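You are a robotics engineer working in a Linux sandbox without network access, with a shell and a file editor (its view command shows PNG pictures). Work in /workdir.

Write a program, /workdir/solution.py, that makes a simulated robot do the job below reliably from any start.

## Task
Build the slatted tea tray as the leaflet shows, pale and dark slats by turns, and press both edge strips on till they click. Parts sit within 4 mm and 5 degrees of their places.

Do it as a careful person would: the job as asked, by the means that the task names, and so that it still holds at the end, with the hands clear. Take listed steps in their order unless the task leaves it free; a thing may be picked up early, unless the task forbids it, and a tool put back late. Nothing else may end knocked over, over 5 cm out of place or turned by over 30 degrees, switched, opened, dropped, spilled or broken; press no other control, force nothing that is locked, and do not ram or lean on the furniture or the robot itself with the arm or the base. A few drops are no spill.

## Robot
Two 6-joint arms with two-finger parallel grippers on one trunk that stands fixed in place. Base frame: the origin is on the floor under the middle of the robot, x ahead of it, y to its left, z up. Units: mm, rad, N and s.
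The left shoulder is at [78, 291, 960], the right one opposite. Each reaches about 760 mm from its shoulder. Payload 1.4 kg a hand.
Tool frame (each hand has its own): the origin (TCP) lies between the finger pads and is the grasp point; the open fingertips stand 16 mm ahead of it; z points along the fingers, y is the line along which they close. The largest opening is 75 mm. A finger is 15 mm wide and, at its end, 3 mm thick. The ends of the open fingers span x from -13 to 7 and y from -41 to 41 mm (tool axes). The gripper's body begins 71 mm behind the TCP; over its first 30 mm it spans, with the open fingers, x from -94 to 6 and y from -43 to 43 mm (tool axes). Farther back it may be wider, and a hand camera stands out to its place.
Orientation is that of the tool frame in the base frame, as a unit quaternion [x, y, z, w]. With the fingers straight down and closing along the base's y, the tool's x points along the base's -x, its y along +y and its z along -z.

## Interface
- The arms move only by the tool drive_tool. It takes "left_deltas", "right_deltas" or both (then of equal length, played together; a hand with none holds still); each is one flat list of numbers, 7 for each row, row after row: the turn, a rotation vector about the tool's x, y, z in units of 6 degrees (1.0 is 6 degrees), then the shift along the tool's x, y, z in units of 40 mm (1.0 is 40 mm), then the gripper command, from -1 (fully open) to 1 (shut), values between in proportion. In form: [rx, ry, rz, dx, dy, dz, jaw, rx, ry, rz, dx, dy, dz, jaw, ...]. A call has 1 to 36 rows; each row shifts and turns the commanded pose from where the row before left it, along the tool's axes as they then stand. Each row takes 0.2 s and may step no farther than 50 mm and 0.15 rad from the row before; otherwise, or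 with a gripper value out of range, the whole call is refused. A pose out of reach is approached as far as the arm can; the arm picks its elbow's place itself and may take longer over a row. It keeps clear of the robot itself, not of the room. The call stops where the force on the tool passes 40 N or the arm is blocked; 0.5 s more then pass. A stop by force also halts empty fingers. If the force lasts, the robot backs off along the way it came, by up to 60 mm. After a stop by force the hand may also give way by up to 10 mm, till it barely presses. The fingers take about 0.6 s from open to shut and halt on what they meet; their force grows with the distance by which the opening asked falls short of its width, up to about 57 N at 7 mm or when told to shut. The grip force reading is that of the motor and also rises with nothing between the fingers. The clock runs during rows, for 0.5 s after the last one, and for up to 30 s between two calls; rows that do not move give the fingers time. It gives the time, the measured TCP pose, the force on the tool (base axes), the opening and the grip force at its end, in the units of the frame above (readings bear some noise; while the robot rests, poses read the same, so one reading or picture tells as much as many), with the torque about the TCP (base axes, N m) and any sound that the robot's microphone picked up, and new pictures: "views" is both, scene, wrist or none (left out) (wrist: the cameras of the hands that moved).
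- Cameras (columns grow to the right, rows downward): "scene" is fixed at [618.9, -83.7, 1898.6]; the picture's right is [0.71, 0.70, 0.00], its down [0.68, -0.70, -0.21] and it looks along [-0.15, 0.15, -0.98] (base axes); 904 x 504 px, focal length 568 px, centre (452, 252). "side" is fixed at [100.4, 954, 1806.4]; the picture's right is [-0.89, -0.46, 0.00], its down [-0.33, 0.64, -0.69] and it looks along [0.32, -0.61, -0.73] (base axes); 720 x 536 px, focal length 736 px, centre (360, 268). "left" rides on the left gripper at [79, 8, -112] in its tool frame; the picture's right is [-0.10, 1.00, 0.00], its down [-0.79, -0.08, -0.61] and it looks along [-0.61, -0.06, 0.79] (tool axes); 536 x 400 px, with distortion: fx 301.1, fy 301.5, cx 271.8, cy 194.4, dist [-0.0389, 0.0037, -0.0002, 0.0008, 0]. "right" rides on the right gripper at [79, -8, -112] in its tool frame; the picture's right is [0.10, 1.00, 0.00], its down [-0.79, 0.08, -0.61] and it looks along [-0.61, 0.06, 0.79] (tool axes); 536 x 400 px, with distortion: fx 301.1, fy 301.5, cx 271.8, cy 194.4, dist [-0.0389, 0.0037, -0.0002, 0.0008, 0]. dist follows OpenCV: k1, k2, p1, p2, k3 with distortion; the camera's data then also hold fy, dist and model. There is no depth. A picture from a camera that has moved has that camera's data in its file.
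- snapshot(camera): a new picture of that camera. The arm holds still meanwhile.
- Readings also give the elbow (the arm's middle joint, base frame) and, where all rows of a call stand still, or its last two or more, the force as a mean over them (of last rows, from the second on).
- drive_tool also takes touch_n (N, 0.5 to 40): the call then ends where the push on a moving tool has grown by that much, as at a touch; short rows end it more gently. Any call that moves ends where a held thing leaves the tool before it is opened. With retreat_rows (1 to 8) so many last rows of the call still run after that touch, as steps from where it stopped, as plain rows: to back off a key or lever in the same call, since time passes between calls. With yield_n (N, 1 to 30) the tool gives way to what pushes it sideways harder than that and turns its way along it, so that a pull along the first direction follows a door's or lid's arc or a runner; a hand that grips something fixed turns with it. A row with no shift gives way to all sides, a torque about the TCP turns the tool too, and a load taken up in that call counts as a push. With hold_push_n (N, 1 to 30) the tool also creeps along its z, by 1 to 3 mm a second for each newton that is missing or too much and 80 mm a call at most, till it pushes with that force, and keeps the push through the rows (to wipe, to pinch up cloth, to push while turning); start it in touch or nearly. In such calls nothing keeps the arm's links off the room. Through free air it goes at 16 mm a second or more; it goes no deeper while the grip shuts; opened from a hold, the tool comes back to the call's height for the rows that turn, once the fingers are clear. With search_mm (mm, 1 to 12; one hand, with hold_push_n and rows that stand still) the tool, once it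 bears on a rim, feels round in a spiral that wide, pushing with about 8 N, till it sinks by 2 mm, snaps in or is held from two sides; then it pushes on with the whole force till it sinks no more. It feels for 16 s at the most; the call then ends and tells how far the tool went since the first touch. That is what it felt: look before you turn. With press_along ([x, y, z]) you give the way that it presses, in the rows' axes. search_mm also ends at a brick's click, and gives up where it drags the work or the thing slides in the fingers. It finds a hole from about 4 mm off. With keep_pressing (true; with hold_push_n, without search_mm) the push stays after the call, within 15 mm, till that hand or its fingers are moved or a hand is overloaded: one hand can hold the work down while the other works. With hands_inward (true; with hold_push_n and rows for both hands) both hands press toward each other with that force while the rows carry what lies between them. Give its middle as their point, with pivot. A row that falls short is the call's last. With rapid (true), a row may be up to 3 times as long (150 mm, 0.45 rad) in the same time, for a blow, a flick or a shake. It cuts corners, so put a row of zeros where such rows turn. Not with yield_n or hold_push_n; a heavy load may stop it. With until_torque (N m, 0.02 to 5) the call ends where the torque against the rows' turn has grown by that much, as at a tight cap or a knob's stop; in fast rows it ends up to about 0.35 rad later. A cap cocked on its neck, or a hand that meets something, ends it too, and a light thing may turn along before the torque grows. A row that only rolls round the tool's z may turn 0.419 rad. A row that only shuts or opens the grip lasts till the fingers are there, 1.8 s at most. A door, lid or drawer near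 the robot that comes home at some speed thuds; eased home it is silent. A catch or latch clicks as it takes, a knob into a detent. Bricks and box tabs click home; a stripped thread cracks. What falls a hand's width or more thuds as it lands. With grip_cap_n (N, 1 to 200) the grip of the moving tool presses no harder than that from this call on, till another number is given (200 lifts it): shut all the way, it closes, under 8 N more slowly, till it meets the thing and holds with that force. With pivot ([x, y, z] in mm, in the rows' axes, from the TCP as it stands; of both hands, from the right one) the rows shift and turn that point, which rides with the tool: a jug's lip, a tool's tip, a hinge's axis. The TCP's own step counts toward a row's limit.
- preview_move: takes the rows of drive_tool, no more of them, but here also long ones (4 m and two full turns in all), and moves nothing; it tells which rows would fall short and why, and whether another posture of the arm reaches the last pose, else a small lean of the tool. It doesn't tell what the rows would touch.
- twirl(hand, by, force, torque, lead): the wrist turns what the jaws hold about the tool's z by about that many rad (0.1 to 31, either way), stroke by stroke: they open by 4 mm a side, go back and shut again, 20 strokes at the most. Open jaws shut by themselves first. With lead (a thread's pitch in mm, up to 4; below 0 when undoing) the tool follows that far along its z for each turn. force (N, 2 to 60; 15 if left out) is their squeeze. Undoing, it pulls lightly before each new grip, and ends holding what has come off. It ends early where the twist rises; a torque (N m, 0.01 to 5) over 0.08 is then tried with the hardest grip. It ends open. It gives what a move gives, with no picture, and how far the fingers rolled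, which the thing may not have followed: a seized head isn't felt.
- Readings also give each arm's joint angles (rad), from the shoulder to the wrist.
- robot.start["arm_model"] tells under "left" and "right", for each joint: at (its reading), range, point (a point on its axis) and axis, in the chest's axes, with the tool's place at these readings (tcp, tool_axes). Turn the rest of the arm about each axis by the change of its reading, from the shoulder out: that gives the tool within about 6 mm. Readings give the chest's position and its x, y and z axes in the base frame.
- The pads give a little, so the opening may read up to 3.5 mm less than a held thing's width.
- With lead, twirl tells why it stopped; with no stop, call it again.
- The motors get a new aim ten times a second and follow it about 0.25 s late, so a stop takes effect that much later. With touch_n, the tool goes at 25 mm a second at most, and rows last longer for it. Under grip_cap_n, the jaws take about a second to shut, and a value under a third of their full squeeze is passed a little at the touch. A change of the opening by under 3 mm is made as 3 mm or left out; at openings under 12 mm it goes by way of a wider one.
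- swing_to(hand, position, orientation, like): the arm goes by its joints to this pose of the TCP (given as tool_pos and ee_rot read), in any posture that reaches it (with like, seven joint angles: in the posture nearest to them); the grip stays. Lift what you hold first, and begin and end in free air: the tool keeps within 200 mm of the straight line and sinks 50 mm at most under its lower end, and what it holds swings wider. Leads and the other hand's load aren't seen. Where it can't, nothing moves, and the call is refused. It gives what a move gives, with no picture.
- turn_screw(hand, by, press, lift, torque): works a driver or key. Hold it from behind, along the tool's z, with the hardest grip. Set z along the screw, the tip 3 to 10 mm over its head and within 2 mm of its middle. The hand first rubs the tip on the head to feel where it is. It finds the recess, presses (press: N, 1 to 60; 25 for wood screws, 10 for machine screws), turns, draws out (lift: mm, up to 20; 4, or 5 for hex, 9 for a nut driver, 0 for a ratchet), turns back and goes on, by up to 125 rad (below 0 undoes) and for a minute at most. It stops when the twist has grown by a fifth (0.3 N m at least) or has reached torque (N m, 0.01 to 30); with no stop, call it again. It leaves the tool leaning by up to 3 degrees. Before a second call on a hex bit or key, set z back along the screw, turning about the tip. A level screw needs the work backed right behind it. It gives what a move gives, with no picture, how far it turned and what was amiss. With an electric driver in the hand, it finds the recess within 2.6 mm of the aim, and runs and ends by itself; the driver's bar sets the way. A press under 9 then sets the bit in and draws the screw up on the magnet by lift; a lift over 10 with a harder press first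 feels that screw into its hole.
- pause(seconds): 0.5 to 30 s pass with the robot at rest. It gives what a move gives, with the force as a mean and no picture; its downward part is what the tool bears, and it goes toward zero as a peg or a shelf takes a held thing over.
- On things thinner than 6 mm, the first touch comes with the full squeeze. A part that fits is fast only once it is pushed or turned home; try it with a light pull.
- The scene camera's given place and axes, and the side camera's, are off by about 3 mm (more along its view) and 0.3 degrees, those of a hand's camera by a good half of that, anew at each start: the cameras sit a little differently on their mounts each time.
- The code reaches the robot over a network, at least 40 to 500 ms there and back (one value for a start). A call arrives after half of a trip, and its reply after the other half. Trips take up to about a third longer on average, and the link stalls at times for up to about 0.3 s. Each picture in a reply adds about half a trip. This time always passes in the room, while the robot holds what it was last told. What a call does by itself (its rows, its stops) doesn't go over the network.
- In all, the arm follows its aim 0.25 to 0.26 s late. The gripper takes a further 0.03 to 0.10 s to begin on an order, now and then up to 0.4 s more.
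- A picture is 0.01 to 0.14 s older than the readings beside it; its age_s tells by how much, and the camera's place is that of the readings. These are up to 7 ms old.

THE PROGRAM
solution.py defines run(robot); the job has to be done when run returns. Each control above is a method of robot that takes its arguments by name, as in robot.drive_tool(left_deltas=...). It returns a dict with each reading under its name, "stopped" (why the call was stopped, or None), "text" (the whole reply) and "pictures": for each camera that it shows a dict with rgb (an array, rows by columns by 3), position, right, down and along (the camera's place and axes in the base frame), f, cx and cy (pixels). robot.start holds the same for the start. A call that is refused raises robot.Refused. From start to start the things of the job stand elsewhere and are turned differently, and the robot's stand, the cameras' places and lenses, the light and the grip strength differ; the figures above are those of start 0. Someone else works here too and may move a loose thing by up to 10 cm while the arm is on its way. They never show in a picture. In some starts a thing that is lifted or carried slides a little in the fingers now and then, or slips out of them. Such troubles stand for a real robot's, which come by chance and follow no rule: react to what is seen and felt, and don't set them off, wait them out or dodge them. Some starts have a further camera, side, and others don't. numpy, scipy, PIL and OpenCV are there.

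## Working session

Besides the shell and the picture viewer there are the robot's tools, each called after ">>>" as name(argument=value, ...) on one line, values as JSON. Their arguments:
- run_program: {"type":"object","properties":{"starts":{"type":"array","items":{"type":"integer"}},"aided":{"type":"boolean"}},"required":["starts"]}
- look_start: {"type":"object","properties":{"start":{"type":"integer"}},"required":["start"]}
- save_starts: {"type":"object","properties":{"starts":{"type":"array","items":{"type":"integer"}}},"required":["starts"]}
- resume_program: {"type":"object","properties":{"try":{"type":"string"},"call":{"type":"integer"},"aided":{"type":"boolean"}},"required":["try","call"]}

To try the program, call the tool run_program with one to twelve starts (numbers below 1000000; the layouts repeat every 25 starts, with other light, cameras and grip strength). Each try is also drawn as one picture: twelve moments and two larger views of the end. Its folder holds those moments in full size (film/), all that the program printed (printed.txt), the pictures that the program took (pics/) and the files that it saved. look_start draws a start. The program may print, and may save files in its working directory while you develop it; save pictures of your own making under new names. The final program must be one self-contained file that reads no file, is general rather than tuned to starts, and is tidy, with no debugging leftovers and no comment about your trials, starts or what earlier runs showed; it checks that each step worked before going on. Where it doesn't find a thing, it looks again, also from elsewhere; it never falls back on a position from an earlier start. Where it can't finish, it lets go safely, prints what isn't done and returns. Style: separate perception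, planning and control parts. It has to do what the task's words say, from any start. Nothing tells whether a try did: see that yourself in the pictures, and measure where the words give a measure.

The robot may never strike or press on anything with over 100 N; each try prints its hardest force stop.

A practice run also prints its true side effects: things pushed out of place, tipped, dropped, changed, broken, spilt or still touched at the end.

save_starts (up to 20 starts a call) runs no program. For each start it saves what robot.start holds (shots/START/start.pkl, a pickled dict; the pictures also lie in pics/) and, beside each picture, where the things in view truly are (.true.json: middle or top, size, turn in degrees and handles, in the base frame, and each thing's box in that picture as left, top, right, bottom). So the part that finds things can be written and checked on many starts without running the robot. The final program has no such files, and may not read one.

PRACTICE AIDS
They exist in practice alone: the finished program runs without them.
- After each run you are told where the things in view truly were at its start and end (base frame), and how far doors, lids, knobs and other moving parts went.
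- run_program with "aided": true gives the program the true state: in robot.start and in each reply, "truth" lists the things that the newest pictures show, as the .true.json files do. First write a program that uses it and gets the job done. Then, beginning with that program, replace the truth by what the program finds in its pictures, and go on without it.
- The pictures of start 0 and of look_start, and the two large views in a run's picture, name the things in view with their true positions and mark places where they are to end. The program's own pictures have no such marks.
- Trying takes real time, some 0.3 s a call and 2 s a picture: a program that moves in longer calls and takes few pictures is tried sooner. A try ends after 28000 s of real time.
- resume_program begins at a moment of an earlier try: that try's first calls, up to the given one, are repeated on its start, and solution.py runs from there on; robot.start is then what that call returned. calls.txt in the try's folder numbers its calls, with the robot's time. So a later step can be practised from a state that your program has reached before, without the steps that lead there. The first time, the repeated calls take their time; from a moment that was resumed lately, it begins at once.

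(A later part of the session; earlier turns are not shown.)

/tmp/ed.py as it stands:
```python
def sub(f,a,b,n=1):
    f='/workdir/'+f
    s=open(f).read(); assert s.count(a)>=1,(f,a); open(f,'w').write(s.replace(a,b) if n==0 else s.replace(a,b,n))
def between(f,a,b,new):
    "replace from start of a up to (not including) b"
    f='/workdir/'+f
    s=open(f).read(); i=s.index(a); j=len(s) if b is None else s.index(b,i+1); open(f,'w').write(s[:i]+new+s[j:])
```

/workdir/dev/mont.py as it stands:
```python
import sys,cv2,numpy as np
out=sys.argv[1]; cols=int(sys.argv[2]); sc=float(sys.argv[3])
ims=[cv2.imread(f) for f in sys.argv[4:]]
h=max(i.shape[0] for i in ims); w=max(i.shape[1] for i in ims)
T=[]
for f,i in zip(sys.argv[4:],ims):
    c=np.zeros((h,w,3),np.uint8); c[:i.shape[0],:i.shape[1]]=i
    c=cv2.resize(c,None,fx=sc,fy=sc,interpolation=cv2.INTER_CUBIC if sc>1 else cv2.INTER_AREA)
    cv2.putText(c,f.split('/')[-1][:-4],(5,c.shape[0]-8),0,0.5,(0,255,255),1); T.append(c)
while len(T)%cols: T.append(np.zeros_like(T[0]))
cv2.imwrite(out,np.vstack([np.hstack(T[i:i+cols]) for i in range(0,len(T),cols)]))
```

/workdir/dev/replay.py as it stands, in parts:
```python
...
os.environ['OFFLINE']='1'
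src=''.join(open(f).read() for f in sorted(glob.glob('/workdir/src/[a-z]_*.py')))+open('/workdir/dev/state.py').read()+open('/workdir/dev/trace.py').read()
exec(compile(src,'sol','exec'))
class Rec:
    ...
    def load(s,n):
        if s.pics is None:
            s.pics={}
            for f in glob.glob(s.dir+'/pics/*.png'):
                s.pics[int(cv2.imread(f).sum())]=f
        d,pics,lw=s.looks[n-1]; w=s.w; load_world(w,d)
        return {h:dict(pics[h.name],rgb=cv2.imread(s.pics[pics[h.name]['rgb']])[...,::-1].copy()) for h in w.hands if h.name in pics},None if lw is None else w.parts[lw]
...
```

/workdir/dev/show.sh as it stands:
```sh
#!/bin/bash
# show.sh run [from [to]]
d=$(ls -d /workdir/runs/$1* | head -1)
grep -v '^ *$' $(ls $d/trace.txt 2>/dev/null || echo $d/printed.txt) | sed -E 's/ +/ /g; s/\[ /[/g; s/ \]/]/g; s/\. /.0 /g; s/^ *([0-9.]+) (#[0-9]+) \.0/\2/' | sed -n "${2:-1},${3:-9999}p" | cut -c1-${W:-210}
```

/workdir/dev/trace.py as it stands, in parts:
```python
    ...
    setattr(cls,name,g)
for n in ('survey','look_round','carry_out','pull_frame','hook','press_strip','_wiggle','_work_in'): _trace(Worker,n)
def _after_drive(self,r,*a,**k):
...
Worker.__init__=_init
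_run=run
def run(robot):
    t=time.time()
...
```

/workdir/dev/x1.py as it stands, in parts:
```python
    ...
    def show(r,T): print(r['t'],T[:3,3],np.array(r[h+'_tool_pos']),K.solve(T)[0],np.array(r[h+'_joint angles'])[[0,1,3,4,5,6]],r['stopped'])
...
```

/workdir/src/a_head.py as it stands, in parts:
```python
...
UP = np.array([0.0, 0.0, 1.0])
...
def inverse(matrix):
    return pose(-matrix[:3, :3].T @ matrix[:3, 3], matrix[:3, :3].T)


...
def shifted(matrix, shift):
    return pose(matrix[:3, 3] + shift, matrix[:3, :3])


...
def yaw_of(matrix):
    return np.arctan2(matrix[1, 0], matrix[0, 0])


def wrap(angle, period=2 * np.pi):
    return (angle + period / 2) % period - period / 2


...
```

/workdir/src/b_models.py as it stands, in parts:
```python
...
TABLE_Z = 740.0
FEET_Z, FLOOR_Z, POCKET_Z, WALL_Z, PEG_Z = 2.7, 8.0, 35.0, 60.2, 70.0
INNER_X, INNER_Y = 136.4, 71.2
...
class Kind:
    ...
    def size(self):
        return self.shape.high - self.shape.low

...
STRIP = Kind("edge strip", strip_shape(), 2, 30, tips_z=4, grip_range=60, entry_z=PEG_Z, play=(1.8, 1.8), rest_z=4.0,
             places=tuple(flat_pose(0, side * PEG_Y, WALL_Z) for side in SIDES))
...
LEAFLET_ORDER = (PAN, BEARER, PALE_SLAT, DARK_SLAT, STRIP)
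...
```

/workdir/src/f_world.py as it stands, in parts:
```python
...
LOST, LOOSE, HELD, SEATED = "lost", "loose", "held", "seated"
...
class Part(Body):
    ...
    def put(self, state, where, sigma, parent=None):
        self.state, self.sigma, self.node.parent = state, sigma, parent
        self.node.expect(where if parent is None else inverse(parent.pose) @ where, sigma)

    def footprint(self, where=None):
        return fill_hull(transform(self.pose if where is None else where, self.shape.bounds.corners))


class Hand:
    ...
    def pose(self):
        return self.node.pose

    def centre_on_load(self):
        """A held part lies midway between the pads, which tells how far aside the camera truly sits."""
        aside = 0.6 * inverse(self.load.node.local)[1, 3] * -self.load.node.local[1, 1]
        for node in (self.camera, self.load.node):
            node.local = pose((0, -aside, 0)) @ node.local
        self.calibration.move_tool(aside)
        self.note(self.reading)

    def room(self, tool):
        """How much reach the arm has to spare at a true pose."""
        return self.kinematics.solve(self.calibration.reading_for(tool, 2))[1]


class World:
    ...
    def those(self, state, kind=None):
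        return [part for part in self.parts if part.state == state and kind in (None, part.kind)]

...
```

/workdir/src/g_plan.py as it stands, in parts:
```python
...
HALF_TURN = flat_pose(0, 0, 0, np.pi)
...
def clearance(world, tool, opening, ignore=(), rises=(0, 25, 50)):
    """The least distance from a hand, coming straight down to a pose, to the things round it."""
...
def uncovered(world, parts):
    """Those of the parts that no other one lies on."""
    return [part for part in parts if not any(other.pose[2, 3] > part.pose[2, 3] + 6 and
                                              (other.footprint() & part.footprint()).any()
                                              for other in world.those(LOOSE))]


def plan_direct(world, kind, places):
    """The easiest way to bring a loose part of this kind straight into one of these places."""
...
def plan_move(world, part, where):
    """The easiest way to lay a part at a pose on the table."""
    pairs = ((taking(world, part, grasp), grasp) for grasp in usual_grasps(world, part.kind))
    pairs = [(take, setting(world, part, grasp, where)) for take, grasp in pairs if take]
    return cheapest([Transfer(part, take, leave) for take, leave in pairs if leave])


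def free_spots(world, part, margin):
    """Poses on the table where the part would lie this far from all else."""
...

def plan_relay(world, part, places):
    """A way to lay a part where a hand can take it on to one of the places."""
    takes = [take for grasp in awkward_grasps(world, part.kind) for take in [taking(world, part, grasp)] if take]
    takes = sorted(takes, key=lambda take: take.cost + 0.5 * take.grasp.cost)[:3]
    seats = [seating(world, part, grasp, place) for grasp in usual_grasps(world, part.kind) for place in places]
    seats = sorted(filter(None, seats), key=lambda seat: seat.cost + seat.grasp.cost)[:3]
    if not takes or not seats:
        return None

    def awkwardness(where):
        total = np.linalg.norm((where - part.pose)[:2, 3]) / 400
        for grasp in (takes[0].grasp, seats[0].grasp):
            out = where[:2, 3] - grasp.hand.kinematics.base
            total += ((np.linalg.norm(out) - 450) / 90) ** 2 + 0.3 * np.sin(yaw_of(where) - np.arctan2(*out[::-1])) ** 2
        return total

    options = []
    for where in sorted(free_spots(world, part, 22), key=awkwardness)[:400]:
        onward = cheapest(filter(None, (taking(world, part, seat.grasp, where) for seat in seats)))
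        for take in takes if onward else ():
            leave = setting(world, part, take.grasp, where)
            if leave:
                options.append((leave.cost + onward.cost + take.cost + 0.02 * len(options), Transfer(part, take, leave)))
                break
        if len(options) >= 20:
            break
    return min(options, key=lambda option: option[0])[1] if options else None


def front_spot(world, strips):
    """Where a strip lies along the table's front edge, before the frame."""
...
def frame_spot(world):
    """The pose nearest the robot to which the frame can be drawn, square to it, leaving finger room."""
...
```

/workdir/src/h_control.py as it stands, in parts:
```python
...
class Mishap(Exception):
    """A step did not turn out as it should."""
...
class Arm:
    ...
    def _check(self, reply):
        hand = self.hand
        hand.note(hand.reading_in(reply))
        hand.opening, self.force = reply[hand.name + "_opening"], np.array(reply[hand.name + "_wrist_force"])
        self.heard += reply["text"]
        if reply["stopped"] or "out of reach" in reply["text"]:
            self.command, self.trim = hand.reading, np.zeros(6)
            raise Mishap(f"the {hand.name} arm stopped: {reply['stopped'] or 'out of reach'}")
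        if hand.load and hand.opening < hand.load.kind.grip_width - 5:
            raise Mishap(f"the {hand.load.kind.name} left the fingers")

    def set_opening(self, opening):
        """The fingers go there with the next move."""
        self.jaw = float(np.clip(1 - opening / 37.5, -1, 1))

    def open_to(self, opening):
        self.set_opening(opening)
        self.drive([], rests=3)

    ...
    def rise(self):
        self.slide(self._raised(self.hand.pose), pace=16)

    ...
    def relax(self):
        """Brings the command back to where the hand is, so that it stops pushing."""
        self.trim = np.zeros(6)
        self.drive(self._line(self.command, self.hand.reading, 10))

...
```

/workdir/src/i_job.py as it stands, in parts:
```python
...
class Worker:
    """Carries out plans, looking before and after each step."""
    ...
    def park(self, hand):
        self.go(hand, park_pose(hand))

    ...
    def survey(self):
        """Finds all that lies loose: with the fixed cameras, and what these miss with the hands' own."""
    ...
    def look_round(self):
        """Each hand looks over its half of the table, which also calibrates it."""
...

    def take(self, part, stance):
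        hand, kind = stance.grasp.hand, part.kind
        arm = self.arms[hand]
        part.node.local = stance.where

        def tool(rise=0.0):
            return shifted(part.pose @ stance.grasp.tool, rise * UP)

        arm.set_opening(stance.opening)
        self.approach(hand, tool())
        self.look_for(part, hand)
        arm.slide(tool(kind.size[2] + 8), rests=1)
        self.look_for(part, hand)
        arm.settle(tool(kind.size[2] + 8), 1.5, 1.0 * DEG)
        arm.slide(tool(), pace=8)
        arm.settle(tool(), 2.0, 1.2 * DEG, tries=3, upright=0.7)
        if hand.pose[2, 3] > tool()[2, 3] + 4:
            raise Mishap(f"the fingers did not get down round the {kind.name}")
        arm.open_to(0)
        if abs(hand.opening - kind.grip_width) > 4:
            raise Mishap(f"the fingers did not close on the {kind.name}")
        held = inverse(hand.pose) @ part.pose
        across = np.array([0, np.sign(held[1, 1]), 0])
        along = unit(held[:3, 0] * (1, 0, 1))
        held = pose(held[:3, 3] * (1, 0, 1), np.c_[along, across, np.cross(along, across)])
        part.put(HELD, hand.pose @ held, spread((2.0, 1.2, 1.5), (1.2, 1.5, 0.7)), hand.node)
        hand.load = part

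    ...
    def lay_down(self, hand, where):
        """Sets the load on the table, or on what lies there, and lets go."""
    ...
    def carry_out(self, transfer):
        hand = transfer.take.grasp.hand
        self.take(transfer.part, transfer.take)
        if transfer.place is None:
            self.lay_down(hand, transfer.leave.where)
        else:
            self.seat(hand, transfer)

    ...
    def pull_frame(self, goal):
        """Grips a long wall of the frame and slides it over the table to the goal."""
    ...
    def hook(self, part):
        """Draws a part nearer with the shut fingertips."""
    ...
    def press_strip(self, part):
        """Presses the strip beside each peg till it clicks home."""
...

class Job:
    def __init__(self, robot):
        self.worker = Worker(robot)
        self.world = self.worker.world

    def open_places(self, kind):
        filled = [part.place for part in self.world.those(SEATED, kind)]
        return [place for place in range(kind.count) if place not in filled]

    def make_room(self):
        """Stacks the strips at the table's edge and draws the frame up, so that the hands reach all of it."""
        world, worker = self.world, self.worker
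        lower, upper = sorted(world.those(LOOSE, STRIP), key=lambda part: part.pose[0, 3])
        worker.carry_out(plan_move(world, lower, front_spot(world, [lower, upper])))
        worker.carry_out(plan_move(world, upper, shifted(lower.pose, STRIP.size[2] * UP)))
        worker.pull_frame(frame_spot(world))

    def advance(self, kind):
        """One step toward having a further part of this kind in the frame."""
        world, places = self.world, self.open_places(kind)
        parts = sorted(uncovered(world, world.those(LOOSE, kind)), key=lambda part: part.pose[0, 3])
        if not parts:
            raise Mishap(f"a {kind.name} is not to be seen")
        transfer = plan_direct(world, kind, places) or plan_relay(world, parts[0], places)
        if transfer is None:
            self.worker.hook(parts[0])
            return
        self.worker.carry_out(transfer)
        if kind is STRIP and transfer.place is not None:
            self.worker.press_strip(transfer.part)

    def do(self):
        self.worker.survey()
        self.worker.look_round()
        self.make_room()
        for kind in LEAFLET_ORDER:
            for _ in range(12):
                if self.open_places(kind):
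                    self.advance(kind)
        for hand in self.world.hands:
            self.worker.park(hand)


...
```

```bash
cd /workdir && dev/show.sh 013 | grep -B4 -A1 MISHAP | cut -c1-200 | head -6; python3 - <<'E'
import sys; sys.path.insert(0,'/workdir/dev')
from ed import *
sub('src/b_models.py','2.7, 8.0,','2.7, 12.0,')
between('src/h_control.py','        if reply["stopped"] or','    def set_opening','''        trouble = reply["stopped"] or ("out of reach" if "out of reach" in reply["text"] else None)
        if trouble:
            self.command, self.trim = hand.reading, np.zeros(6)
        if hand.load and ("left the tool" in reply["text"] or hand.opening < hand.load.kind.grip_width - 5):
            trouble = f"the {hand.load.kind.name} slipped out"
            hand.drop_load()
        if trouble:
            raise Mishap(f"{hand.name} arm: {trouble}")

''')
sub('src/f_world.py','''    def centre_on_load(self):''','''    def drop_load(self):
        self.load.lose()
        self.load = None

    def centre_on_load(self):''')
sub('src/f_world.py','''    def footprint(self''','''    def lose(self):
        """It is no longer known where the part is; its pose is where it was last."""
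        self.put(LOST, self.pose, None)
        self.place = None

    def footprint(self''')
sub('src/g_plan.py','''def plan_relay(world''','''def plan_put_down(world, hand):
    """The nearest free spot where a hand can lay its load, as it holds it."""
    part = hand.load
    grip = inverse(part.node.local)
    spots = [where @ turn for where in free_spots(world, part, 14) for turn in (np.eye(4), HALF_TURN)]

    def effort(where):
        radius, turn = np.linalg.norm(where[:2, 3] - hand.kinematics.base), wrap(yaw_of(where) - yaw_of(part.pose))
        return ((radius - 450) / 90) ** 2 + turn ** 2 + np.linalg.norm((where - part.pose)[:2, 3]) / 200

    for where in sorted(spots, key=effort)[:600]:
        if hand.room(where @ grip) > 12 and clearance(world, where @ grip, part.kind.grip_width + 12) > 4:
            return where
    return None


def plan_relay(world''')
sub('src/i_job.py','''    def take(self, part, stance):''','''    def recover(self):
        """Frees both hands after a mishap, and finds out how things stand."""
        for hand, arm in self.arms.items():
            arm.relax()
            if not hand.load and arm.jaw > 0.9 and hand.opening > 4:
                arm.open_to(hand.opening + 12)
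            arm.rise()
        for hand in self.world.hands:
            if hand.load:
                self.put_down(hand)
        self.survey()

    def put_down(self, hand):
        where = plan_put_down(self.world, hand)
        if where is None:
            raise Mishap(f"there is no room to lay the {hand.load.kind.name} down")
        self.lay_down(hand, where)

    def take(self, part, stance):''')
between('src/i_job.py','class Job:',None,'''class Job:
    MOST_STEPS, MOST_MISHAPS = 120, 30

    def __init__(self, robot):
        self.worker = Worker(robot)
        self.world = self.worker.world
        self.pulls = 0

    def open_places(self, kind):
        filled = [part.place for part in self.world.those(SEATED, kind)]
        return [place for place in range(kind.count) if place not in filled]

    def make_room(self):
        """One step toward having the frame where the hands reach all of it. Tells whether one was needed."""
        world, worker = self.world, self.worker
        if world.frame.pose[0, 3] < 480 or self.pulls >= 3:
            return False
        strips = sorted(world.those(LOOSE, STRIP), key=lambda part: (part.pose[2, 3] > TABLE_Z + 6, part.pose[0, 3]))
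        front = front_spot(world, strips)
        for strip in strips if front is not None else ():
            if strip.pose[0, 3] > front[0, 3] + 10:
                spot = front if strip is strips[0] else shifted(strips[0].pose, STRIP.size[2] * UP)
                transfer = plan_move(world, strip, spot)
                if transfer:
                    worker.carry_out(transfer)
                    return True
        goal = frame_spot(world)
        if goal[0, 3] > world.frame.pose[0, 3] - 20:
            return False
        self.pulls += 1
        worker.pull_frame(goal)
        return True

    def advance(self, kind):
        """One step toward having a further part of this kind in the frame."""
        world, places = self.world, self.open_places(kind)
        parts = sorted(uncovered(world, world.those(LOOSE, kind)), key=lambda part: part.pose[0, 3])
        if not parts:
            raise Mishap(f"a {kind.name} is not to be seen")
        transfer = plan_direct(world, kind, places) or plan_relay(world, parts[0], places)
        if transfer is None:
            self.worker.hook(parts[0])
            return
        self.worker.carry_out(transfer)
        if kind is STRIP and transfer.place is not None:
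            self.worker.press_strip(transfer.part)

    def step(self):
        """Does the next thing. Tells whether there was one."""
        if self.world.frame.state == LOST:
            raise Mishap("the frame is not to be seen")
        kinds = [kind for kind in LEAFLET_ORDER if self.open_places(kind)]
        if kinds and not self.make_room():
            self.advance(kinds[0])
        return bool(kinds)

    def do(self):
        self.worker.survey()
        self.worker.look_round()
        mishaps, upset = 0, False
        for _ in range(self.MOST_STEPS):
            try:
                if upset:
                    self.worker.recover()
                upset = False
                if not self.step():
                    break
            except Mishap as mishap:
                print(f"Setback: {mishap}")
                mishaps, upset = mishaps + 1, True
                if mishaps > self.MOST_MISHAPS:
                    break
        for hand in self.world.hands:
            self.worker.park(hand)


def run(robot):
    Job(robot).do()
''')
sub('dev/trace.py',"'_wiggle','_work_in')","'_wiggle','_work_in','recover','put_down')")
sub('dev/trace.py',"_run=run\n","Job.MOST_MISHAPS=5\n_run=run\n")
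E
dev/b
```

```text
#30 l [362.0 46.4 780.] e [-0.7 1.0 -2.4] [0.3 0.3 -0.2] F [-0.1 1.2 -1.2] o48.0 
#31 l [364.5 45.0 765.8] e [2.0 -0.4 3.4] [-0.3 -0.1 -0.1] F [1.8 0.0 1.2] o48.0 
#32 l [363.5 45.9 762.] e [1.6 -0.3 3.4] [-0.5 -0.3 -0.2] F [0.5 -0.1 2.7] o48.0 
#33 l [363.8 46.5 761.9] e [1.9 0.3 3.3] [-0.2 -0.4 -0.2] F [-0.6 1.5 0.7] o29.0 
 94.1 #34 MISHAP the left arm stopped: stopped in row 7 (left hand): the held thing left the tool; the commanded pose is now the measured one
 94.1 #34 Traceback (most recent call last):
2092 lines
```

>>> run_program(starts=[8,2,3])

```text
start 8: the program ran to its end; ended at 1618 s after 773 calls; force stops 0; side effects: none; picture: runs/014_start8/film.png
truly, at the start (base frame, mm): tea tray frame middle [564.0, 32.0, 775.0], turned -102.0 degrees; drip pan middle [549.0, 410.0, 751.0], turned -2.0 degrees; notched bearer middle [465.0, 301.0, 750.0], turned -6.0 degrees; notched bearer middle [484.0, 233.0, 750.0], turned -2.0 degrees; pale slat middle [337.0, -197.0, 746.0], turned -91.0 degrees; dark slat middle [563.0, -244.0, 746.0], turned -89.0 degrees; pale slat middle [404.0, -196.0, 746.0], turned -95.0 degrees; dark slat middle [611.0, -239.0, 746.0], turned -88.0 degrees; pale slat middle [455.0, -242.0, 746.0], turned -92.0 degrees; dark slat middle [712.0, -255.0, 746.0], turned 13.0 degrees; pale slat middle [502.0, -221.0, 746.0], turned -91.0 degrees; edge strip middle [360.0, 44.0, 746.0], turned -90.0 degrees; edge strip middle [411.0, 45.0, 746.0], turned -90.0 degrees
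truly, at the end (base frame, mm): tea tray frame middle [452.0, 32.0, 775.0], turned -89.0 degrees; drip pan middle [452.0, 31.0, 763.0], turned -89.0 degrees; notched bearer middle [492.0, 33.0, 786.0], turned -89.0 degrees; notched bearer middle [412.0, 32.0, 786.0], turned -89.0 degrees; pale slat middle [455.0, -79.0, 794.0], turned -179.0 degrees; dark slat middle [453.0, -42.0, 794.0], turned 1.0 degrees; pale slat middle [453.0, -5.0, 794.0], turned -179.0 degrees; dark slat middle [452.0, 32.0, 794.0], turned 1.0 degrees; pale slat middle [451.0, 69.0, 794.0], turned -179.0 degrees; dark slat middle [450.0, 106.0, 794.0], turned -179.0 degrees; pale slat middle [451.0, 143.0, 794.0], turned -179.0 degrees; edge strip middle [312.0, 32.0, 746.0], turned -90.0 degrees; edge strip middle [311.0, 32.0, 758.0], turned -90.0 degrees; short upright middle [457.0, 530.0, 790.0], turned -90.0 degrees; short upright middle [457.0, 590.0, 790.0], turned -90.0 degrees; short upright middle [457.0, 650.0, 790.0], turned -90.0 degrees
Setback: the pale slat does not go in
Setback: the dark slat has shifted in the fingers
solution.py:704: RuntimeWarning: divide by zero encountered in divide
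  red, light, blue = np.log(colours / self.table_colour).astype(np.float32).transpose(2, 0, 1)
solution.py:704: RuntimeWarning: overflow encountered in divide
  red, light, blue = np.log(colours / self.table_colour).astype(np.float32).transpose(2, 0, 1)
solution.py:705: RuntimeWarning: invalid value encountered in subtract
  redder, yellower = cv2.medianBlur(red - light, 3), cv2.medianBlur(light - blue, 3)
Setback: a edge strip is not to be seen
Setback: a edge strip is not to be seen
Setback: a edge strip is not to be seen
Setback: a edge strip is not to be seen
END cpu 177 wall 1577 10 seated

start 2: the program ran to its end; ended at 2049 s after 1138 calls; force stops 0; side effects: none; picture: runs/014_start2/film.png
truly, at the start (base frame, mm): tea tray frame middle [573.0, 84.0, 775.0], turned -91.0 degrees; drip pan middle [450.0, 453.0, 751.0], turned -3.0 degrees; notched bearer middle [480.0, 325.0, 750.0], turned 2.0 degrees; notched bearer middle [516.0, 283.0, 750.0], turned -1.0 degrees; pale slat middle [349.0, -180.0, 746.0], turned -77.0 degrees; dark slat middle [551.0, -177.0, 746.0], turned -92.0 degrees; pale slat middle [407.0, -188.0, 746.0], turned -89.0 degrees; dark slat middle [601.0, -172.0, 746.0], turned -97.0 degrees; pale slat middle [458.0, -255.0, 746.0], turned 83.0 degrees; dark slat middle [759.0, -190.0, 746.0], turned 59.0 degrees; pale slat middle [507.0, -180.0, 746.0], turned -91.0 degrees; edge strip middle [333.0, 128.0, 746.0], turned 91.0 degrees; edge strip middle [430.0, 57.0, 746.0], turned -95.0 degrees
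truly, at the end (base frame, mm): tea tray frame middle [465.0, 59.0, 775.0], turned -87.0 degrees; drip pan middle [465.0, 60.0, 763.0], turned -87.0 degrees; notched bearer middle [425.0, 58.0, 786.0], turned -87.0 degrees; notched bearer middle [505.0, 60.0, 786.0], turned -87.0 degrees; pale slat middle [468.0, 22.0, 794.0], turned 2.0 degrees; dark slat middle [470.0, -15.0, 794.0], turned -178.0 degrees; pale slat middle [471.0, -52.0, 794.0], turned -178.0 degrees; dark slat middle [466.0, 59.0, 794.0], turned -178.0 degrees; pale slat middle [464.0, 96.0, 794.0], turned 2.0 degrees; dark slat middle [462.0, 133.0, 794.0], turned 2.0 degrees; pale slat middle [461.0, 170.0, 794.0], turned 2.0 degrees; edge strip middle [486.0, 381.0, 746.0], turned 105.0 degrees; edge strip middle [487.0, 379.0, 758.0], turned -75.0 degrees; short upright middle [457.0, 580.0, 790.0], turned -90.0 degrees; short upright middle [457.0, 640.0, 790.0], turned -90.0 degrees; short upright middle [457.0, 700.0, 790.0], turned -90.0 degrees
Setback: the drip pan does not go in
Setback: the drip pan does not go in
Setback: the drip pan does not go in
Setback: the edge strip does not go in
Setback: the edge strip is not where it was
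Setback: the edge strip is not where it was
END cpu 211 wall 2357 10 seated

start 3: the program ran to its end; ended at 1591 s after 924 calls; force stops 1, the hardest at 40 N; side effects: none; picture: runs/014_start3/film.png
truly, at the start (base frame, mm): tea tray frame middle [585.0, 88.0, 775.0], turned -83.0 degrees; drip pan middle [473.0, 448.0, 751.0], turned 5.0 degrees; notched bearer middle [528.0, 334.0, 750.0], turned 1.0 degrees; notched bearer middle [515.0, 292.0, 750.0], turned 1.0 degrees; pale slat middle [346.0, -136.0, 746.0], turned -87.0 degrees; dark slat middle [550.0, -176.0, 746.0], turned -92.0 degrees; pale slat middle [394.0, -209.0, 746.0], turned -87.0 degrees; dark slat middle [600.0, -166.0, 746.0], turned -89.0 degrees; pale slat middle [456.0, -182.0, 746.0], turned -93.0 degrees; dark slat middle [732.0, -159.0, 746.0], turned 70.0 degrees; pale slat middle [507.0, -180.0, 746.0], turned -91.0 degrees; edge strip middle [334.0, 115.0, 746.0], turned -89.0 degrees; edge strip middle [434.0, 106.0, 746.0], turned -94.0 degrees; short upright middle [457.0, 580.0, 790.0], turned -90.0 degrees
truly, at the end (base frame, mm): tea tray frame middle [460.0, 99.0, 775.0], turned -89.0 degrees; drip pan middle [462.0, 100.0, 763.0], turned -89.0 degrees; notched bearer middle [501.0, 100.0, 786.0], turned -89.0 degrees; notched bearer middle [421.0, 99.0, 786.0], turned -89.0 degrees; pale slat middle [463.0, -11.0, 794.0], turned -179.0 degrees; dark slat middle [461.0, 26.0, 794.0], turned -179.0 degrees; pale slat middle [462.0, 63.0, 794.0], turned -179.0 degrees; dark slat middle [459.0, 99.0, 794.0], turned -179.0 degrees; pale slat middle [460.0, 137.0, 794.0], turned -180.0 degrees; dark slat middle [461.0, 173.0,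 794.0], turned 1.0 degrees; pale slat middle [459.0, 210.0, 794.0], turned -179.0 degrees; edge strip middle [536.0, 100.0, 808.0], turned -89.0 degrees; edge strip middle [385.0, 98.0, 808.0], turned -89.0 degrees; short upright middle [457.0, 580.0, 790.0], turned -90.0 degrees; short upright middle [457.0, 640.0, 790.0], turned -90.0 degrees; short upright middle [457.0, 700.0, 790.0], turned -90.0 degrees
Setback: the drip pan has shifted in the fingers
Setback: right arm: out of reach
Setback: left arm: out of reach
Setback: right arm: stopped in row 1 (right hand): the force on the tool passed its limit at 40 N (the readings are from after the stop); the commanded pose is now the measured one
END cpu 156 wall 1678 12 seated
```

```bash
cd /workdir; cat > dev/summ.py <<'E'
import sys,glob,re
for run in sys.argv[1:]:
  for d in sorted(glob.glob('/workdir/runs/%s*'%run)):
    print('==',d.split('/')[-1]); cur=None
    def flush():
        if cur: print('L%d %s | %ds c%d in%d w%d lk%s%s %s'%(cur['l'],cur['h'],cur['t1']-cur['t'],cur['c'],cur['i'],cur['w'],cur['k0'],'-%d'%cur['k'] if cur['k'] else '',cur['x']))
    n=0
    for l in open(d+'/trace.txt'):
        if not l.strip(): continue
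        n+=1; m=re.match(r' *([\d.]+) #(\d+) ( *)(.*)',l)
        if not m: continue
        t,body=float(m[1]),re.sub(r' +',' ',m[4]).replace('[ ','[').replace(' ]',']')
        if len(m[3])<=1 and re.match('carry_out|pull_frame|hook|press_strip|recover|survey|look_round',body):
            flush(); body=re.sub(r'\.\d\b','',body).replace('carry_out ','').replace(' 740|','|'); body=re.sub(r' open\d+| c\d.*|edge |drip ','',body)
            cur=dict(h=body,t=t,t1=t,c=0,i=0,w=0,k=0,k0='',x='',l=n); continue
        if not cur: continue
        cur['t1']=t
        if body.startswith('.'):
            cur['c']+=1
            if 'click' in body: cur['x']+=' CLICK'
            if 'thud' in body: cur['x']+=' THUD'
        elif body.startswith('_work_in'): cur['i']+=1
        elif body.startswith('_wiggle'): cur['w']+=1
        elif body.startswith('LOOK'):
            cur['k']=int(body.split()[1]); cur['k0']=cur['k0'] or cur['k']
            if 'FAILED' in body: cur['x']+=' FAILED%d'%cur['k']
            s=re.search(r'seat\[[^\]]*\]',body)
            if s: cur['x']+=' '+s[0]
        elif body.startswith('MISHAP'): cur['x']+=' !'+body[7:60]
    flush()
E
python3 dev/summ.py 014
```

```text
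== 014_start2
L1 survey | 11s c2 in0 w0 lk 
L5 look_round | 54s c8 in0 w0 lk1-6 
L20 strip(333 127|-89) left off0 p10 ->(316 84|-90) plNone | 25s c10 in0 w0 lk7-10 
L35 strip(430 57|85) left off0 p10 ->(313 84 752|-90) plNone | 24s c14 in0 w0 lk11-14 
L54 pull_frame (447 62|90) | 20s c9 in0 w0 lk15-16 
L66 pan(451 453|-2) left off0 p10 ->(464 62 752|-89) pl0 | 160s c58 in4 w12 lk17-27  !the drip pan does not go in
L153 recover | 27s c12 in0 w0 lk28-29 
L171 pan(447 444|-14) left off0 p10 ->(464 62 752|-89) pl0 | 150s c57 in4 w9 lk30-42  !the drip pan does not go in
L256 recover | 27s c11 in0 w0 lk43-44 
L273 pan(452 441|-15) left off0 p10 ->(464 61 752|-89) pl0 | 183s c73 in4 w11 lk45-60  !the drip pan does not go in
L379 recover | 27s c11 in0 w0 lk61-62 
L396 pan(451 441|-15) left off0 p10 ->(466 57 752|-87) pl0 | 124s c47 in3 w6 lk63-74  seat[0.9 0.4 -2.5 0.9 -0.9 -0.2]
L465 bearer(481 325|1) left off0 p10 ->(427 55 775|-87) pl1 | 63s c28 in1 w2 lk75-83  seat[-0.6 -0.4 0.8 -0.7 -0.9 1.4]
L506 bearer(518 282|-1) left off0 p15 ->(506 59 775|-87) pl0 | 68s c29 in1 w3 lk84-92  seat[-0.4 0.2 -0.6 -0.4 -0.2 0.9]
L549 pale slat(408 -191|-88) right off0 p10 ->(472 -53 788|2) pl0 | 73s c32 in2 w3 lk93-100  seat[-0.1 -0.3 2.6 -0.1 -0.5 1.4]
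L595 pale slat(348 -183 739|-77) right off0 p15 ->(468 19 788|2) pl1 | 100s c42 in3 w6 lk101-109  seat[0.3 0.7 0.5 0.3 1. 0.8]
L656 pale slat(459 -259|83) right off13 p25 ->(465 93 788|2) pl2 | 133s c53 in4 w9 lk110-118  seat[1.1 0.1 0.1 1.1 -0.6 0.3]
L732 hook pale slat(508 -183|-91) | 39s c9 in0 w0 lk119-120 
L749 hook pale slat(466 -191|-81) | 37s c8 in0 w0 lk121-122 
L765 hook pale slat(425 -202|-80) | 36s c7 in0 w0 lk123-124 
L780 pale slat(384 -209|-80) left off13 p30 ->(461 169 788|3) pl3 | 47s c16 in1 w0 lk125-130  seat[0.1 0.6 1.4 0.1 0.2 0.9]
L804 dark slat(553 -180 739|-92) right off0 p10 ->(470 -15 788|2) pl0 | 75s c27 in2 w4 lk131-137  seat[0.1 0.9 -0. 0.1 -0.2 0.2]
L845 dark slat(603 -175|83) right off13 p30 ->(466 57 788|2) pl1 | 39s c17 in1 w0 lk138-143  seat[1.1 0.5 -0.1 1.1 0.5 -0.4]
L870 hook dark slat(763 -194 739|58) | 45s c9 in0 w0 lk144-145 
L887 hook dark slat(692 -178|57) | 32s c9 in0 w0 lk146-147 
L904 dark slat(647 -158|29) right off20 p30 ->(463 131 788|2) pl2 | 121s c47 in3 w7 lk148-157  seat[0.5 -0.1 -0.3 0.5 -0.3 -0.4]
L972 strip(313 81 751|-90) left off0 p10 ->(390 54 801|-87) pl1 | 187s c75 in4 w12 lk158-168  !the edge strip does not go in
L1076 recover | 18s c13 in0 w0 lk169-170  FAILED169 FAILED170 !the edge strip is not where it was
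L1094 recover | 74s c14 in0 w0 lk171-176 
L1125 strip(495 378|-74) left off0 p10 ->(390 55 801|-87) pl1 | 14s c2 in0 w0 lk177-177  !the edge strip is not where it was
== 014_start3
L1 survey | 10s c2 in0 w0 lk 
L5 look_round | 57s c8 in0 w0 lk1-6 
L20 strip(335 123|-89) left off0 p10 ->(316 106|-90) plNone | 31s c14 in0 w0 lk7-10 
L39 strip(436 114|85) left off0 p10 ->(317 106 752|-90) plNone | 23s c10 in0 w0 lk11-14 
L54 pull_frame (456 95|-90) | 21s c9 in0 w0 lk15-16 
L66 pan(475 456|4) left off0 p10 ->(463 91 752|-89) pl0 | 121s c45 in2 w6 lk17-27  !the drip pan has shifted in the fingers
L132 recover | 33s c12 in0 w0 lk28-29 
L150 pull_frame (454 100|-90) | 28s c10 in0 w0 lk30-31 
L163 pan(485 459|-14) left off0 p10 ->(462 106 752|-89) pl0 | 93s c39 in2 w2 lk32-42  seat[1.2 1.2 -2.1 1.2 0.9 -0.]
L218 bearer(516 300|1) left off0 p10 ->(422 107 775|-89) pl0 | 68s c33 in1 w1 lk43-51  seat[-0.3 0.8 0.5 -0.3 0.9 0.7]
L263 bearer(530 342|0) left off0 p10 ->(501 107 775|-89) pl1 | 57s c24 in1 w1 lk52-59  seat[-1.3 0.3 -2. -1.4 0. 1.7]
L298 pale slat(345 -128|-87) right off0 p10 ->(463 -3 788|0) pl3 | 20s c5 in0 w0 lk60-61  !right arm: out of reach
L307 recover | 0s c0 in0 w0 lk  !left arm: out of reach
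L309 recover | 33s c15 in0 w0 lk62-63 
L330 pale slat(513 -284|14) right off0 p10 ->(464 -2 788|0) pl3 | 81s c31 in2 w3 lk64-70  seat[-0. -0.1 1. -0. -0.4 1.5]
L374 pale slat(394 -202|-86) right off0 p20 ->(462 70 788|0) pl2 | 42s c15 in1 w0 lk71-76  seat[0. -0.1 -0.2 0. 0.2 0.5]
L397 pale slat(457 -175|87) right off0 p15 ->(382 -86|0) plNone | 35s c12 in0 w0 lk77-80 
L414 pale slat(382 -85|-0) left off0 p15 ->(462 145 788|0) pl1 | 59s c22 in1 w0 lk81-86  seat[-0.2 0.7 0.4 -0.2 0.1 0.6]
L444 pale slat(509 -173|-90) right off0 p15 ->(382 -86|0) plNone | 33s c13 in0 w0 lk87-90 
L462 pale slat(384 -86|-0) left off0 p15 ->(461 219 788|0) pl0 | 54s c20 in1 w0 lk91-96  seat[-0.9 0.4 1. -0.9 -0.5 1.5]
L490 dark slat(552 -169|-91) right off0 p15 ->(463 34 788|0) pl2 | 60s c21 in1 w2 lk97-102  seat[-1.1 0.4 -0.2 -1.1 -0.2 0.3]
L521 dark slat(603 -159 739|-88) right off-17 p47 ->(382 -86|0) plNone | 23s c8 in0 w0 lk103-104  !right arm: stopped in row 1 (right hand): the force o
L533 recover | 18s c6 in0 w0 lk 
L542 hook dark slat(604 -158 739|91) | 38s c8 in0 w0 lk105-106 
L558 dark slat(512 -175|107) right off0 p30 ->(462 108 788|0) pl1 | 58s c20 in1 w0 lk107-112  seat[-1.5 0.2 -0.1 -1.5 0.4 -0.1]
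L586 hook dark slat(735 -151 739|70) | 38s c9 in0 w0 lk113-114 
L603 dark slat(664 -147|68) right off17 p47 ->(382 -86|0) plNone | 40s c17 in0 w0 lk115-118 
L625 dark slat(377 -84|0) left off0 p15 ->(463 182 788|0) pl0 | 62s c22 in1 w0 lk119-124  seat[0.4 0.7 0.1 0.4 0.5 0.1]
L655 strip(318 105 751|-90) left off0 p10 ->(387 107 800|-89) pl0 | 172s c71 in4 w10 lk125-138  seat[-0. -1.2 1. -0. -0.1 1.4]
L755 press_strip strip(386 107 801|-89) | 55s c28 in0 w0 lk139-142  seat[0. -0.4 1.3 0. -0.7 1.1] seat[0.1 -0.2 1.6 0.1 -0.4 1.] seat[0.2 -0.1 2.2 0.2 -0. 1.1] seat[0.6 -0.5 2.7 0.5 0.4 0.6]
L788 strip(318 107 739|-90) left off0 p15 ->(538 108 800|-89) pl1 | 48s c22 in1 w0 lk143-148  seat[0.2 -0.9 1.1 0.2 0.8 1.7]
L818 press_strip strip(539 107 802|-89) | 67s c33 in0 w0 lk149-152  seat[0.3 0. 1.1 0.3 0.9 1.6] seat[0.2 1.4 -0.1 0.2 1.5 0.5] seat[0.7 1.8 0.4 0.7 1.7 0.6] seat[0.6 2.3 0.1 0.6 1.6 -0.]
== 014_start8
L1 survey | 12s c2 in0 w0 lk 
L5 look_round | 58s c8 in0 w0 lk1-6 
L20 strip(363 44|-90) left off0 p10 ->(316 32|-90) plNone | 35s c15 in0 w0 lk7-10 
L40 strip(414 44|89) right off0 p10 ->(315 31 752|90) plNone | 40s c12 in0 w0 lk11-14 
L57 pull_frame (448 32|90) | 36s c10 in0 w0 lk15-16 
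L70 pan(553 408|-1) left off0 p10 ->(455 30 752|-88) pl0 | 51s c20 in1 w0 lk17-22  seat[2. -0.2 -2.1 2. -0.5 0.2]
L98 bearer(488 232|-2) left off0 p10 ->(415 31 775|-88) pl1 | 128s c55 in2 w4 lk23-36  seat[0.1 0.2 0.5 0.1 -0. 1.1]
L174 bearer(468 299|-6) left off0 p15 ->(495 32 775|-88) pl0 | 86s c36 in1 w3 lk37-45  seat[0. -0. -0.3 0. -0.1 0.8]
L224 pale slat(338 -197|-91) right off0 p10 ->(457 -78 788|1) pl0 | 168s c54 in4 w12 lk46-54  !the pale slat does not go in
L305 recover | 93s c22 in0 w0 lk55-62 
L347 pale slat(511 -355|-0) right off0 p10 ->(457 -79 788|1) pl0 | 123s c47 in3 w6 lk63-72  seat[-0.8 0.3 3.1 -0.8 0.4 2.]
L414 pale slat(406 -198|84) right off0 p10 ->(456 -5 788|1) pl1 | 44s c17 in1 w0 lk73-78  seat[0.3 0.4 0.3 0.3 0.4 0.6]
L439 pale slat(458 -243 739|-91) right off0 p20 ->(454 68 788|1) pl2 | 46s c16 in1 w0 lk79-84  seat[-0.1 -0. -0.1 -0.1 -0.5 0.4]
L463 pale slat(505 -223|-90) right off20 p30 ->(453 142 788|1) pl3 | 47s c17 in1 w0 lk85-90  seat[1.3 0.2 -0.5 1.3 -0.5 0.4]
L488 dark slat(567 -246|-89) right off0 p10 ->(456 -42 788|1) pl0 | 47s c21 in1 w0 lk91-96  seat[-1.1 0.3 0.8 -1.1 0.3 0.3]
L517 hook dark slat(615 -241 739|-87) | 110s c17 in0 w0 lk97-104  seat[-0.6 0.6 0.6 -0.6 0.4 0.3] seat[-0.6 0.9 0.2 -0.6 0.6 -0.] seat[-0.6 0.5 0.2 -0.6 0.6 -0.2] seat[-0.3 0.1 -0.1 -0.3 0.3 -0.5] seat[-0.5 0. -0.2 -0.5 0.2 -0.6]
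L556 dark slat(522 -247|-89) right off0 p15 ->(455 31 788|1) pl1 | 56s c22 in1 w1 lk105-110  seat[-0.6 0.3 0.1 -0.6 0.2 -0.]
L587 dark slat(717 -258|12) right off17 p38 ->(328 -158|90) plNone | 39s c19 in0 w0 lk111-114 
L611 dark slat(322 -152|84) left off0 p15 ->(453 105 788|1) pl2 | 40s c11 in0 w0 lk115-117  !the dark slat has shifted in the fingers
L627 recover | 95s c21 in0 w0 lk118-125 
L668 dark slat(472 234|0) left off0 p10 ->(453 105 788|1) pl2 | 44s c16 in1 w0 lk126-131  seat[-0.5 -0.3 0.7 -0.5 0.3 -0.1]
L692 recover | 82s c14 in0 w0 lk132-137  seat[-0.3 0.2 0.7 -0.3 0.3 -0.3] seat[0. 0.5 0.4 0. 0.4 -0.3] seat[0.1 0.1 0.1 0.1 0.2 -0.4] seat[0.1 -0.1 -0.2 0.1 -0. -0.8]
L723 recover | 65s c12 in0 w0 lk138-143  seat[0. 0.1 -0.2 0. -0. -0.9] seat[0.1 0.1 -0.2 0.1 -0.1 -0.8] seat[0.2 0.2 -0.1 0.2 -0.1 -0.8] seat[0.1 -0. -0.4 0.1 -0.2 -1.]
L752 recover | 64s c12 in0 w0 lk144-149  seat[0.1 0.1 -0.4 0.1 -0.1 -1.1] seat[0.2 -0. -0.2 0.2 -0.2 -1.] seat[0.2 0.2 -0.1 0.2 -0.1 -0.9] seat[0.1 0. -0.3 0.1 -0.2 -1.]
```

```bash
cd /workdir && cat > dev/show.sh <<'E'
#!/bin/bash
# show.sh run [from [to]]
d=$(ls -d /workdir/runs/$1* | head -1)
grep -v '^ *$' $d/trace.txt | sed -n "${2:-1},${3:-9999}p" | sed -E 's/ +/ /g; s/\[ /[/g; s/ \]/]/g; s/^ *([0-9.]+) (#[0-9]+) \. //; s/^ *[0-9.]+ #[0-9]+ //; s/([0-9])\.([] ])/\1\2/g; s/\.0([] ])/\1/g;  s/\] \[/][/g; s/ e \[/e[/; s/ F \[/F[/' | cut -c1-${W:-210}
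E
dev/show.sh 014_start2 76 112; echo; dev/show.sh 014_start8 234 262
```

```text
r [309.9 -185.6 929.8]e[-1.2 -0.7 -0.3][-0.2 -0.1 -0.4]F[1.1 -0.2 0.8] o75.2 
LOOK 19 ok l[-0.2 -0.2 0.3][-0.1 0 -0] r[0.3 -0.4 -1.5][0.4 -0.1 0.1] grip[-0.3 0.3 0.2][0.3 0.2 -0.2] off[-1.2 -3.5 72.4 -1.3 -1.6 69.9] fr90* dr93
l [465.2 65.5 836.3]e[-1.5 1 0][0.1 0 0.3]F[0.5 0.6 -0.3] o11.6 [0.7 1.3 60.7 0.7 0.6 59.9]
l [463.2 66.2 826.7]e[-2.9 1.4 -3.2][0.5 0.6 0.2]F[-2 1.5 -1.6] o11.6 [-0.1 -1 51.6 -0.1 -1.8 49.8]
l [464.6 65.6 825.8]e[-2.2 0.8 -4.2][0.4 0.4 0.1]F[2.3 -1.1 -0.9] o11.6 [0.6 0.6 50 0.6 -0.2 49.6]
LOOK 20 ok l[-1.1 -0.7 0.8][-0.1 0.1 0.1] r[0.1 -0.3 -0.1][-0.1 -0.1 0] grip[1.9 -1.6 2.4][-0.4 0.1 0] off[3.6 -1.9 52.4 3.6 -3.1 50.9] fr90 dr96*
l [462.5 66.3 822.7]e[-4 1 -6.8][0.6 0.7 0.1]F[6.8 -4.4 -0.9] o11.6 [1.9 -1.5 49.7 1.9 -2.6 48.5]
l [463.4 67.8 822.2]e[-4.3 1 -7.2][1 0.8 -0.1]F[-0.5 -0.5 -1.7] o11.6 [0.4 -0.6 49.6 0.4 -1.7 47.6]
l [464.6 67.5 821.6]e[-4 0.3 -8][0.8 0.8 -0.2]F[2.1 -2.2 -1.8] o11.6 [0.9 0.4 47.8 0.9 -0.2 48.1]
LOOK 21 ok l[-0 0.1 0.2][-0.1 0.1 -0] r[0.4 -0.5 -0.3][-0.2 -0.2 0] grip[2.2 -1.6 2.8][-0.3 0.1 0] off[2.9 -2.4 50.7 2.9 -2.4 50.6] fr90 dr96*
l [463.8 69.4 821.3]e[-5 0.1 -8][0.8 1.1 0]F[3.4 -1.7 -1.8] o11.6 [1.4 -1.1 50.7 1.4 -0.6 50.2]
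LOOK 22 ok l[0.2 0 0][0 -0 0] r[0.3 -0.2 -0.1][-0.1 -0.1 -0] grip[1.1 -0.4 0.5][0.2 -0.1 -0.1] off[2.3 -2.1 50.8 2.3 -2.2 51.2] fr89 dr96
_work_in left (0 0 12.0|180.0) 48.2
l [463.9 69.6 820.8]e[-5 -0.7 -1.5][0.6 1.1 -0.2]F[-6.4 1.4 0.4] o11.6 [2.3 -0.1 50.1 2.3 -0.8 50.8]
_wiggle left 3.0
l [464.9 68 818.5]e[-4.2 -2.2 -4.1][-0.3 0.5 -0.2]F[-3.5 1 -1.5] o11.6 [4.2 1.2 45.8 4.2 0.3 50.7]
l [465.6 68.4 817.9]e[-3.5 -1.8 -1.6][-0.4 0.4 -0]F[0.1 -1.1 -0.2] o11.6 [3.9 1.6 44.9 3.8 1.4 50.5]
_wiggle left 4.5
l [465.3 68.3 817.1]e[-3.9 -2 -2.4][-0.4 0.5 -0.2]F[-3.8 2.2 -1.1] o11.6 [4 1.5 44.1 3.9 0.6 49.7]
_wiggle left 6.0
l [465.5 68.5 817.6]e[-3.7 -1.8 -1.9][-0.5 0.4 -0.2]F[-1 -0.2 -0.4] o11.6 [3.9 1.7 44.4 3.8 0.8 50.4]
l [464.3 68.1 816.7]e[-1.2 -0.4 -0.9][-0.3 0.3 -0.2]F[1.3 -1.1 -1.1] o11.6 [4.4 0.8 42.8 4.3 -0.9 50.3]
l [459.4 72.7 834.5]e[-5.1 0.1 -7.9][0.2 0.9 -0.1]F[4 -3.3 -3.1] o11.6 [-0.9 -5.2 64.5 -0.9 -5.3 63.6]
l [464.2 71.1 831.7]e[-3.7 -0.6 -1.9][-0.1 0.7 -0.1]F[-8.5 3.7 0] o11.6 [0.9 0.1 60.7 0.9 -0.5 62]
l [464.8 70.9 826.2]e[-3.3 -1.4 -0.7][-0.4 0.4 -0.2]F[-0.5 -0.1 -0.2] o11.6 [1.2 0.7 55 1.2 0.3 56.7]
l [464.7 73 824.6]e[-2.9 -0 0.1][0.1 0.3 -0.2]F[5.5 -3.6 0.2] o11.6 [-1.2 0.4 55.1 -1.2 0.3 53.3]
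LOOK 23 ok l[-0.2 0.1 -0.5][-0 0.1 0] r[-0.3 0.3 0.1][0 0.1 -0.1] grip[1.3 0.1 -0.3][0.6 -0.3 -0.1] off[-0.1 -1.1 54.4 -0.1 -1.5 53.8] fr90 dr89
_work_in left (0 0 12.0|180.0) 48.2
l [464.2 73 824.6]e[-3.7 0.1 6.5][0.2 0.2 -0.2]F[-1.2 -0.5 2] o11.6 [0.1 0.1 54.4 0.1 -0.1 53.3]
_wiggle left 3.0
l [464.3 76.2 820.5]e[-3.7 3.5 2.3][1.2 0.2 -0.6]F[-2.6 1 0.1] o11.6 [-3.4 1.1 52.4 -3.5 -0.9 46.9]
l [464.4 76.4 820.6]e[-3.6 3.6 6.7][1.3 0.1 -0.6]F[-0.3 -0.6 2] o11.6 [-3.6 1.2 52.6 -3.7 -0.7 46.7]
_wiggle left 4.5
l [465 77.2 817.9]e[-2.9 4.2 4.2][1.8 0.1 -0.5]F[4.6 -3.5 1] o11.6 [-4.6 1.6 51 -4.7 0.2 42.7]
_wiggle left 6.0
l [462.7 78.2 817.4]e[-5.4 5.4 3.6][1.6 0.3 -0.8]F[-3.8 1.9 0] o11.6 [-5.5 -0.2 50.1 -5.7 -2.9 42.7]
l [462.6 78.2 817.2]e[-5.5 5.3 6.5][1.6 0.3 -0.8]F[-2.2 0.8 2.9] o11.6 [-5.5 -0.3 49.9 -5.6 -2.9 42.5]

LOOK 48 ok r[-1.1 0.3 0.3][0.1 -0.2 0.1] l[1.1 0.6 -0.9][0.2 0 0] grip[-2 -0.7 1.9][0.1 1.2 -0.2] off[-1.7 -2.6 43.4 -1.7 -2.7 40.3] fr85* dr59 be71 be68 pa89*
r [458.9 -78.6 825.9]e[-0.9 -1.1 0.8][0.4 0 0.2]F[0.7 0.1 0.7] o23 [0.9 0.1 20.4 0.9 0.7 20.6]
r [458.3 -78.7 822]e[-0.9 -0.8 0.3][0.4 0.3 0.3]F[-4.1 -4.1 -0.3] o23 [0.2 0.1 17 0.2 0.5 16.3]
LOOK 49 ok r[-0.1 -0 -0][0 0 0] l[0.2 0.2 -0.1][0 -0 -0] grip[-0 0.1 -0][-0.1 0 0.1] off[0.5 0.2 17.5 0.5 0.7 16.8] fr85 dr58 be68 be70 pa73
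_work_in right (-111 0 48.0|-90.0) 12.2
r [459.4 -78.3 817.8]e[0.3 -0.1 3.1][0.2 -0.1 0.1]F[1.8 0.8 0.4] o23 [1.5 0.9 12.1 1.5 0.8 12.7]
r [459.7 -78.5 817.3]e[1 -0.9 7.4][0.4 -0.4 -0.1]F[6.7 4.3 3.2] o23 [1.8 0.9 11.4 1.8 0.6 12.5]
_wiggle right 3.0
r [460.4 -78.4 816.4]e[1.4 -0.2 6.5][0.3 -0.8 -0.4]F[-0.7 -1 2.8] o23 [2.7 1.5 9.9 2.7 0.1 12.1]
_wiggle right 4.5
r [459.6 -77.3 815.8]e[0.6 1 6][0.4 -0.8 -0.1]F[-7.1 -3.4 1.5] o23 [2 2.2 9.3 1.9 1.7 11.6]
_wiggle right 6.0
r [457.4 -76.6 815.5]e[-1.4 1.2 5.7][1 -0.6 -0.4]F[-2.5 -1 2.1] o23 [-0.4 3.4 9.3 -0.4 2.3 10.9]
r [456.6 -76.5 815.7]e[-0.8 0.2 0.2][0.1 0.1 0]F[4.5 1.8 1.1] o23 [-1.2 3.6 9.6 -1.2 2.5 11]
r [454.5 -78.8 837.1]e[-3.3 0.4 -4.4][-0.2 0.6 -0.1]F[-2.5 -1.2 -2.3] o23 [-3.7 0.5 32.5 -3.7 0.4 31]
r [459.2 -76.9 833]e[-0.6 2 3.2][0.3 -0 -0]F[3.1 2.1 1.3] o23 [1.4 2.3 27.1 1.4 2.6 28.2]
r [457.6 -78.5 824.3]e[-1.3 2.1 3.2][0.3 -0.2 0.1]F[0.4 1 1.1] o23 [-0.3 0.5 18.5 -0.3 1 19.4]
r [456.5 -79.6 820.5]e[-2.7 1.5 1.2][0.1 -0 0.3]F[3.7 2.6 -0.4] o23 [-1.6 -0.6 15.2 -1.6 -0.1 14.9]
r [456.9 -80.1 819.8]e[-3.3 0.7 0.5][-0.1 0.2 0.4]F[-2.9 -1.5 0.1] o23 [-1.2 -1.2 14.7 -1.2 -0.6 14.1]
r [458.4 -80.2 820]e[-2.6 -0 0.8][-0.2 0.4 0.1]F[-3.8 -0.4 -0.4] o23 [0.3 -0.7 14.9 0.3 -1.3 14.4]
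LOOK 50 ok r[-0 0.3 -0.2][0.1 -0 -0] l[0.2 0.4 -0.1][-0 0 -0.1] grip[0.2 0.1 -0.1][-0.1 -0.7 -0] off[0.6 -0.3 14.5 0.6 -0.7 15.9] fr84 dr54 be65 be69 pa73
_work_in right (-111 0 48.0|-90.0) 12.2
r [459.7 -79.1 817.4]e[-1.1 0.7 5][-0.1 -0.3 0.2]F[6.8 3.7 1.7] o23 [1.9 0.3 10.8 1.9 0.1 13.1]
r [459.8 -78.9 816.9]e[-1.1 1.1 7.7][-0.1 -0.3 0.2]F[2.1 1.4 3.3] o23 [2 0.5 10.3 2 0.3 12.6]
_wiggle right 3.0
r [459.6 -78.7 816.1]e[-1 0.9 7][0.4 -0.4 -0.1]F[-3.2 -1.8 1.1] o23 [1.9 1.2 9.4 1.9 0.3 11.9]
_wiggle right 4.5
r [459 -81.6 815.7]e[-1.7 -1.9 6.5][-0.2 0 -0.9]F[-5.1 -2.5 1.7] o23 [1.1 -0.9 9.6 1.1 -3.6 11]
_wiggle right 6.0
```

```bash
cd /workdir && python3 dev/mont.py /tmp/m.jpg 1 1.0 runs/014_start8/look0{49,72}.jpg
```

```text
(no output)
```

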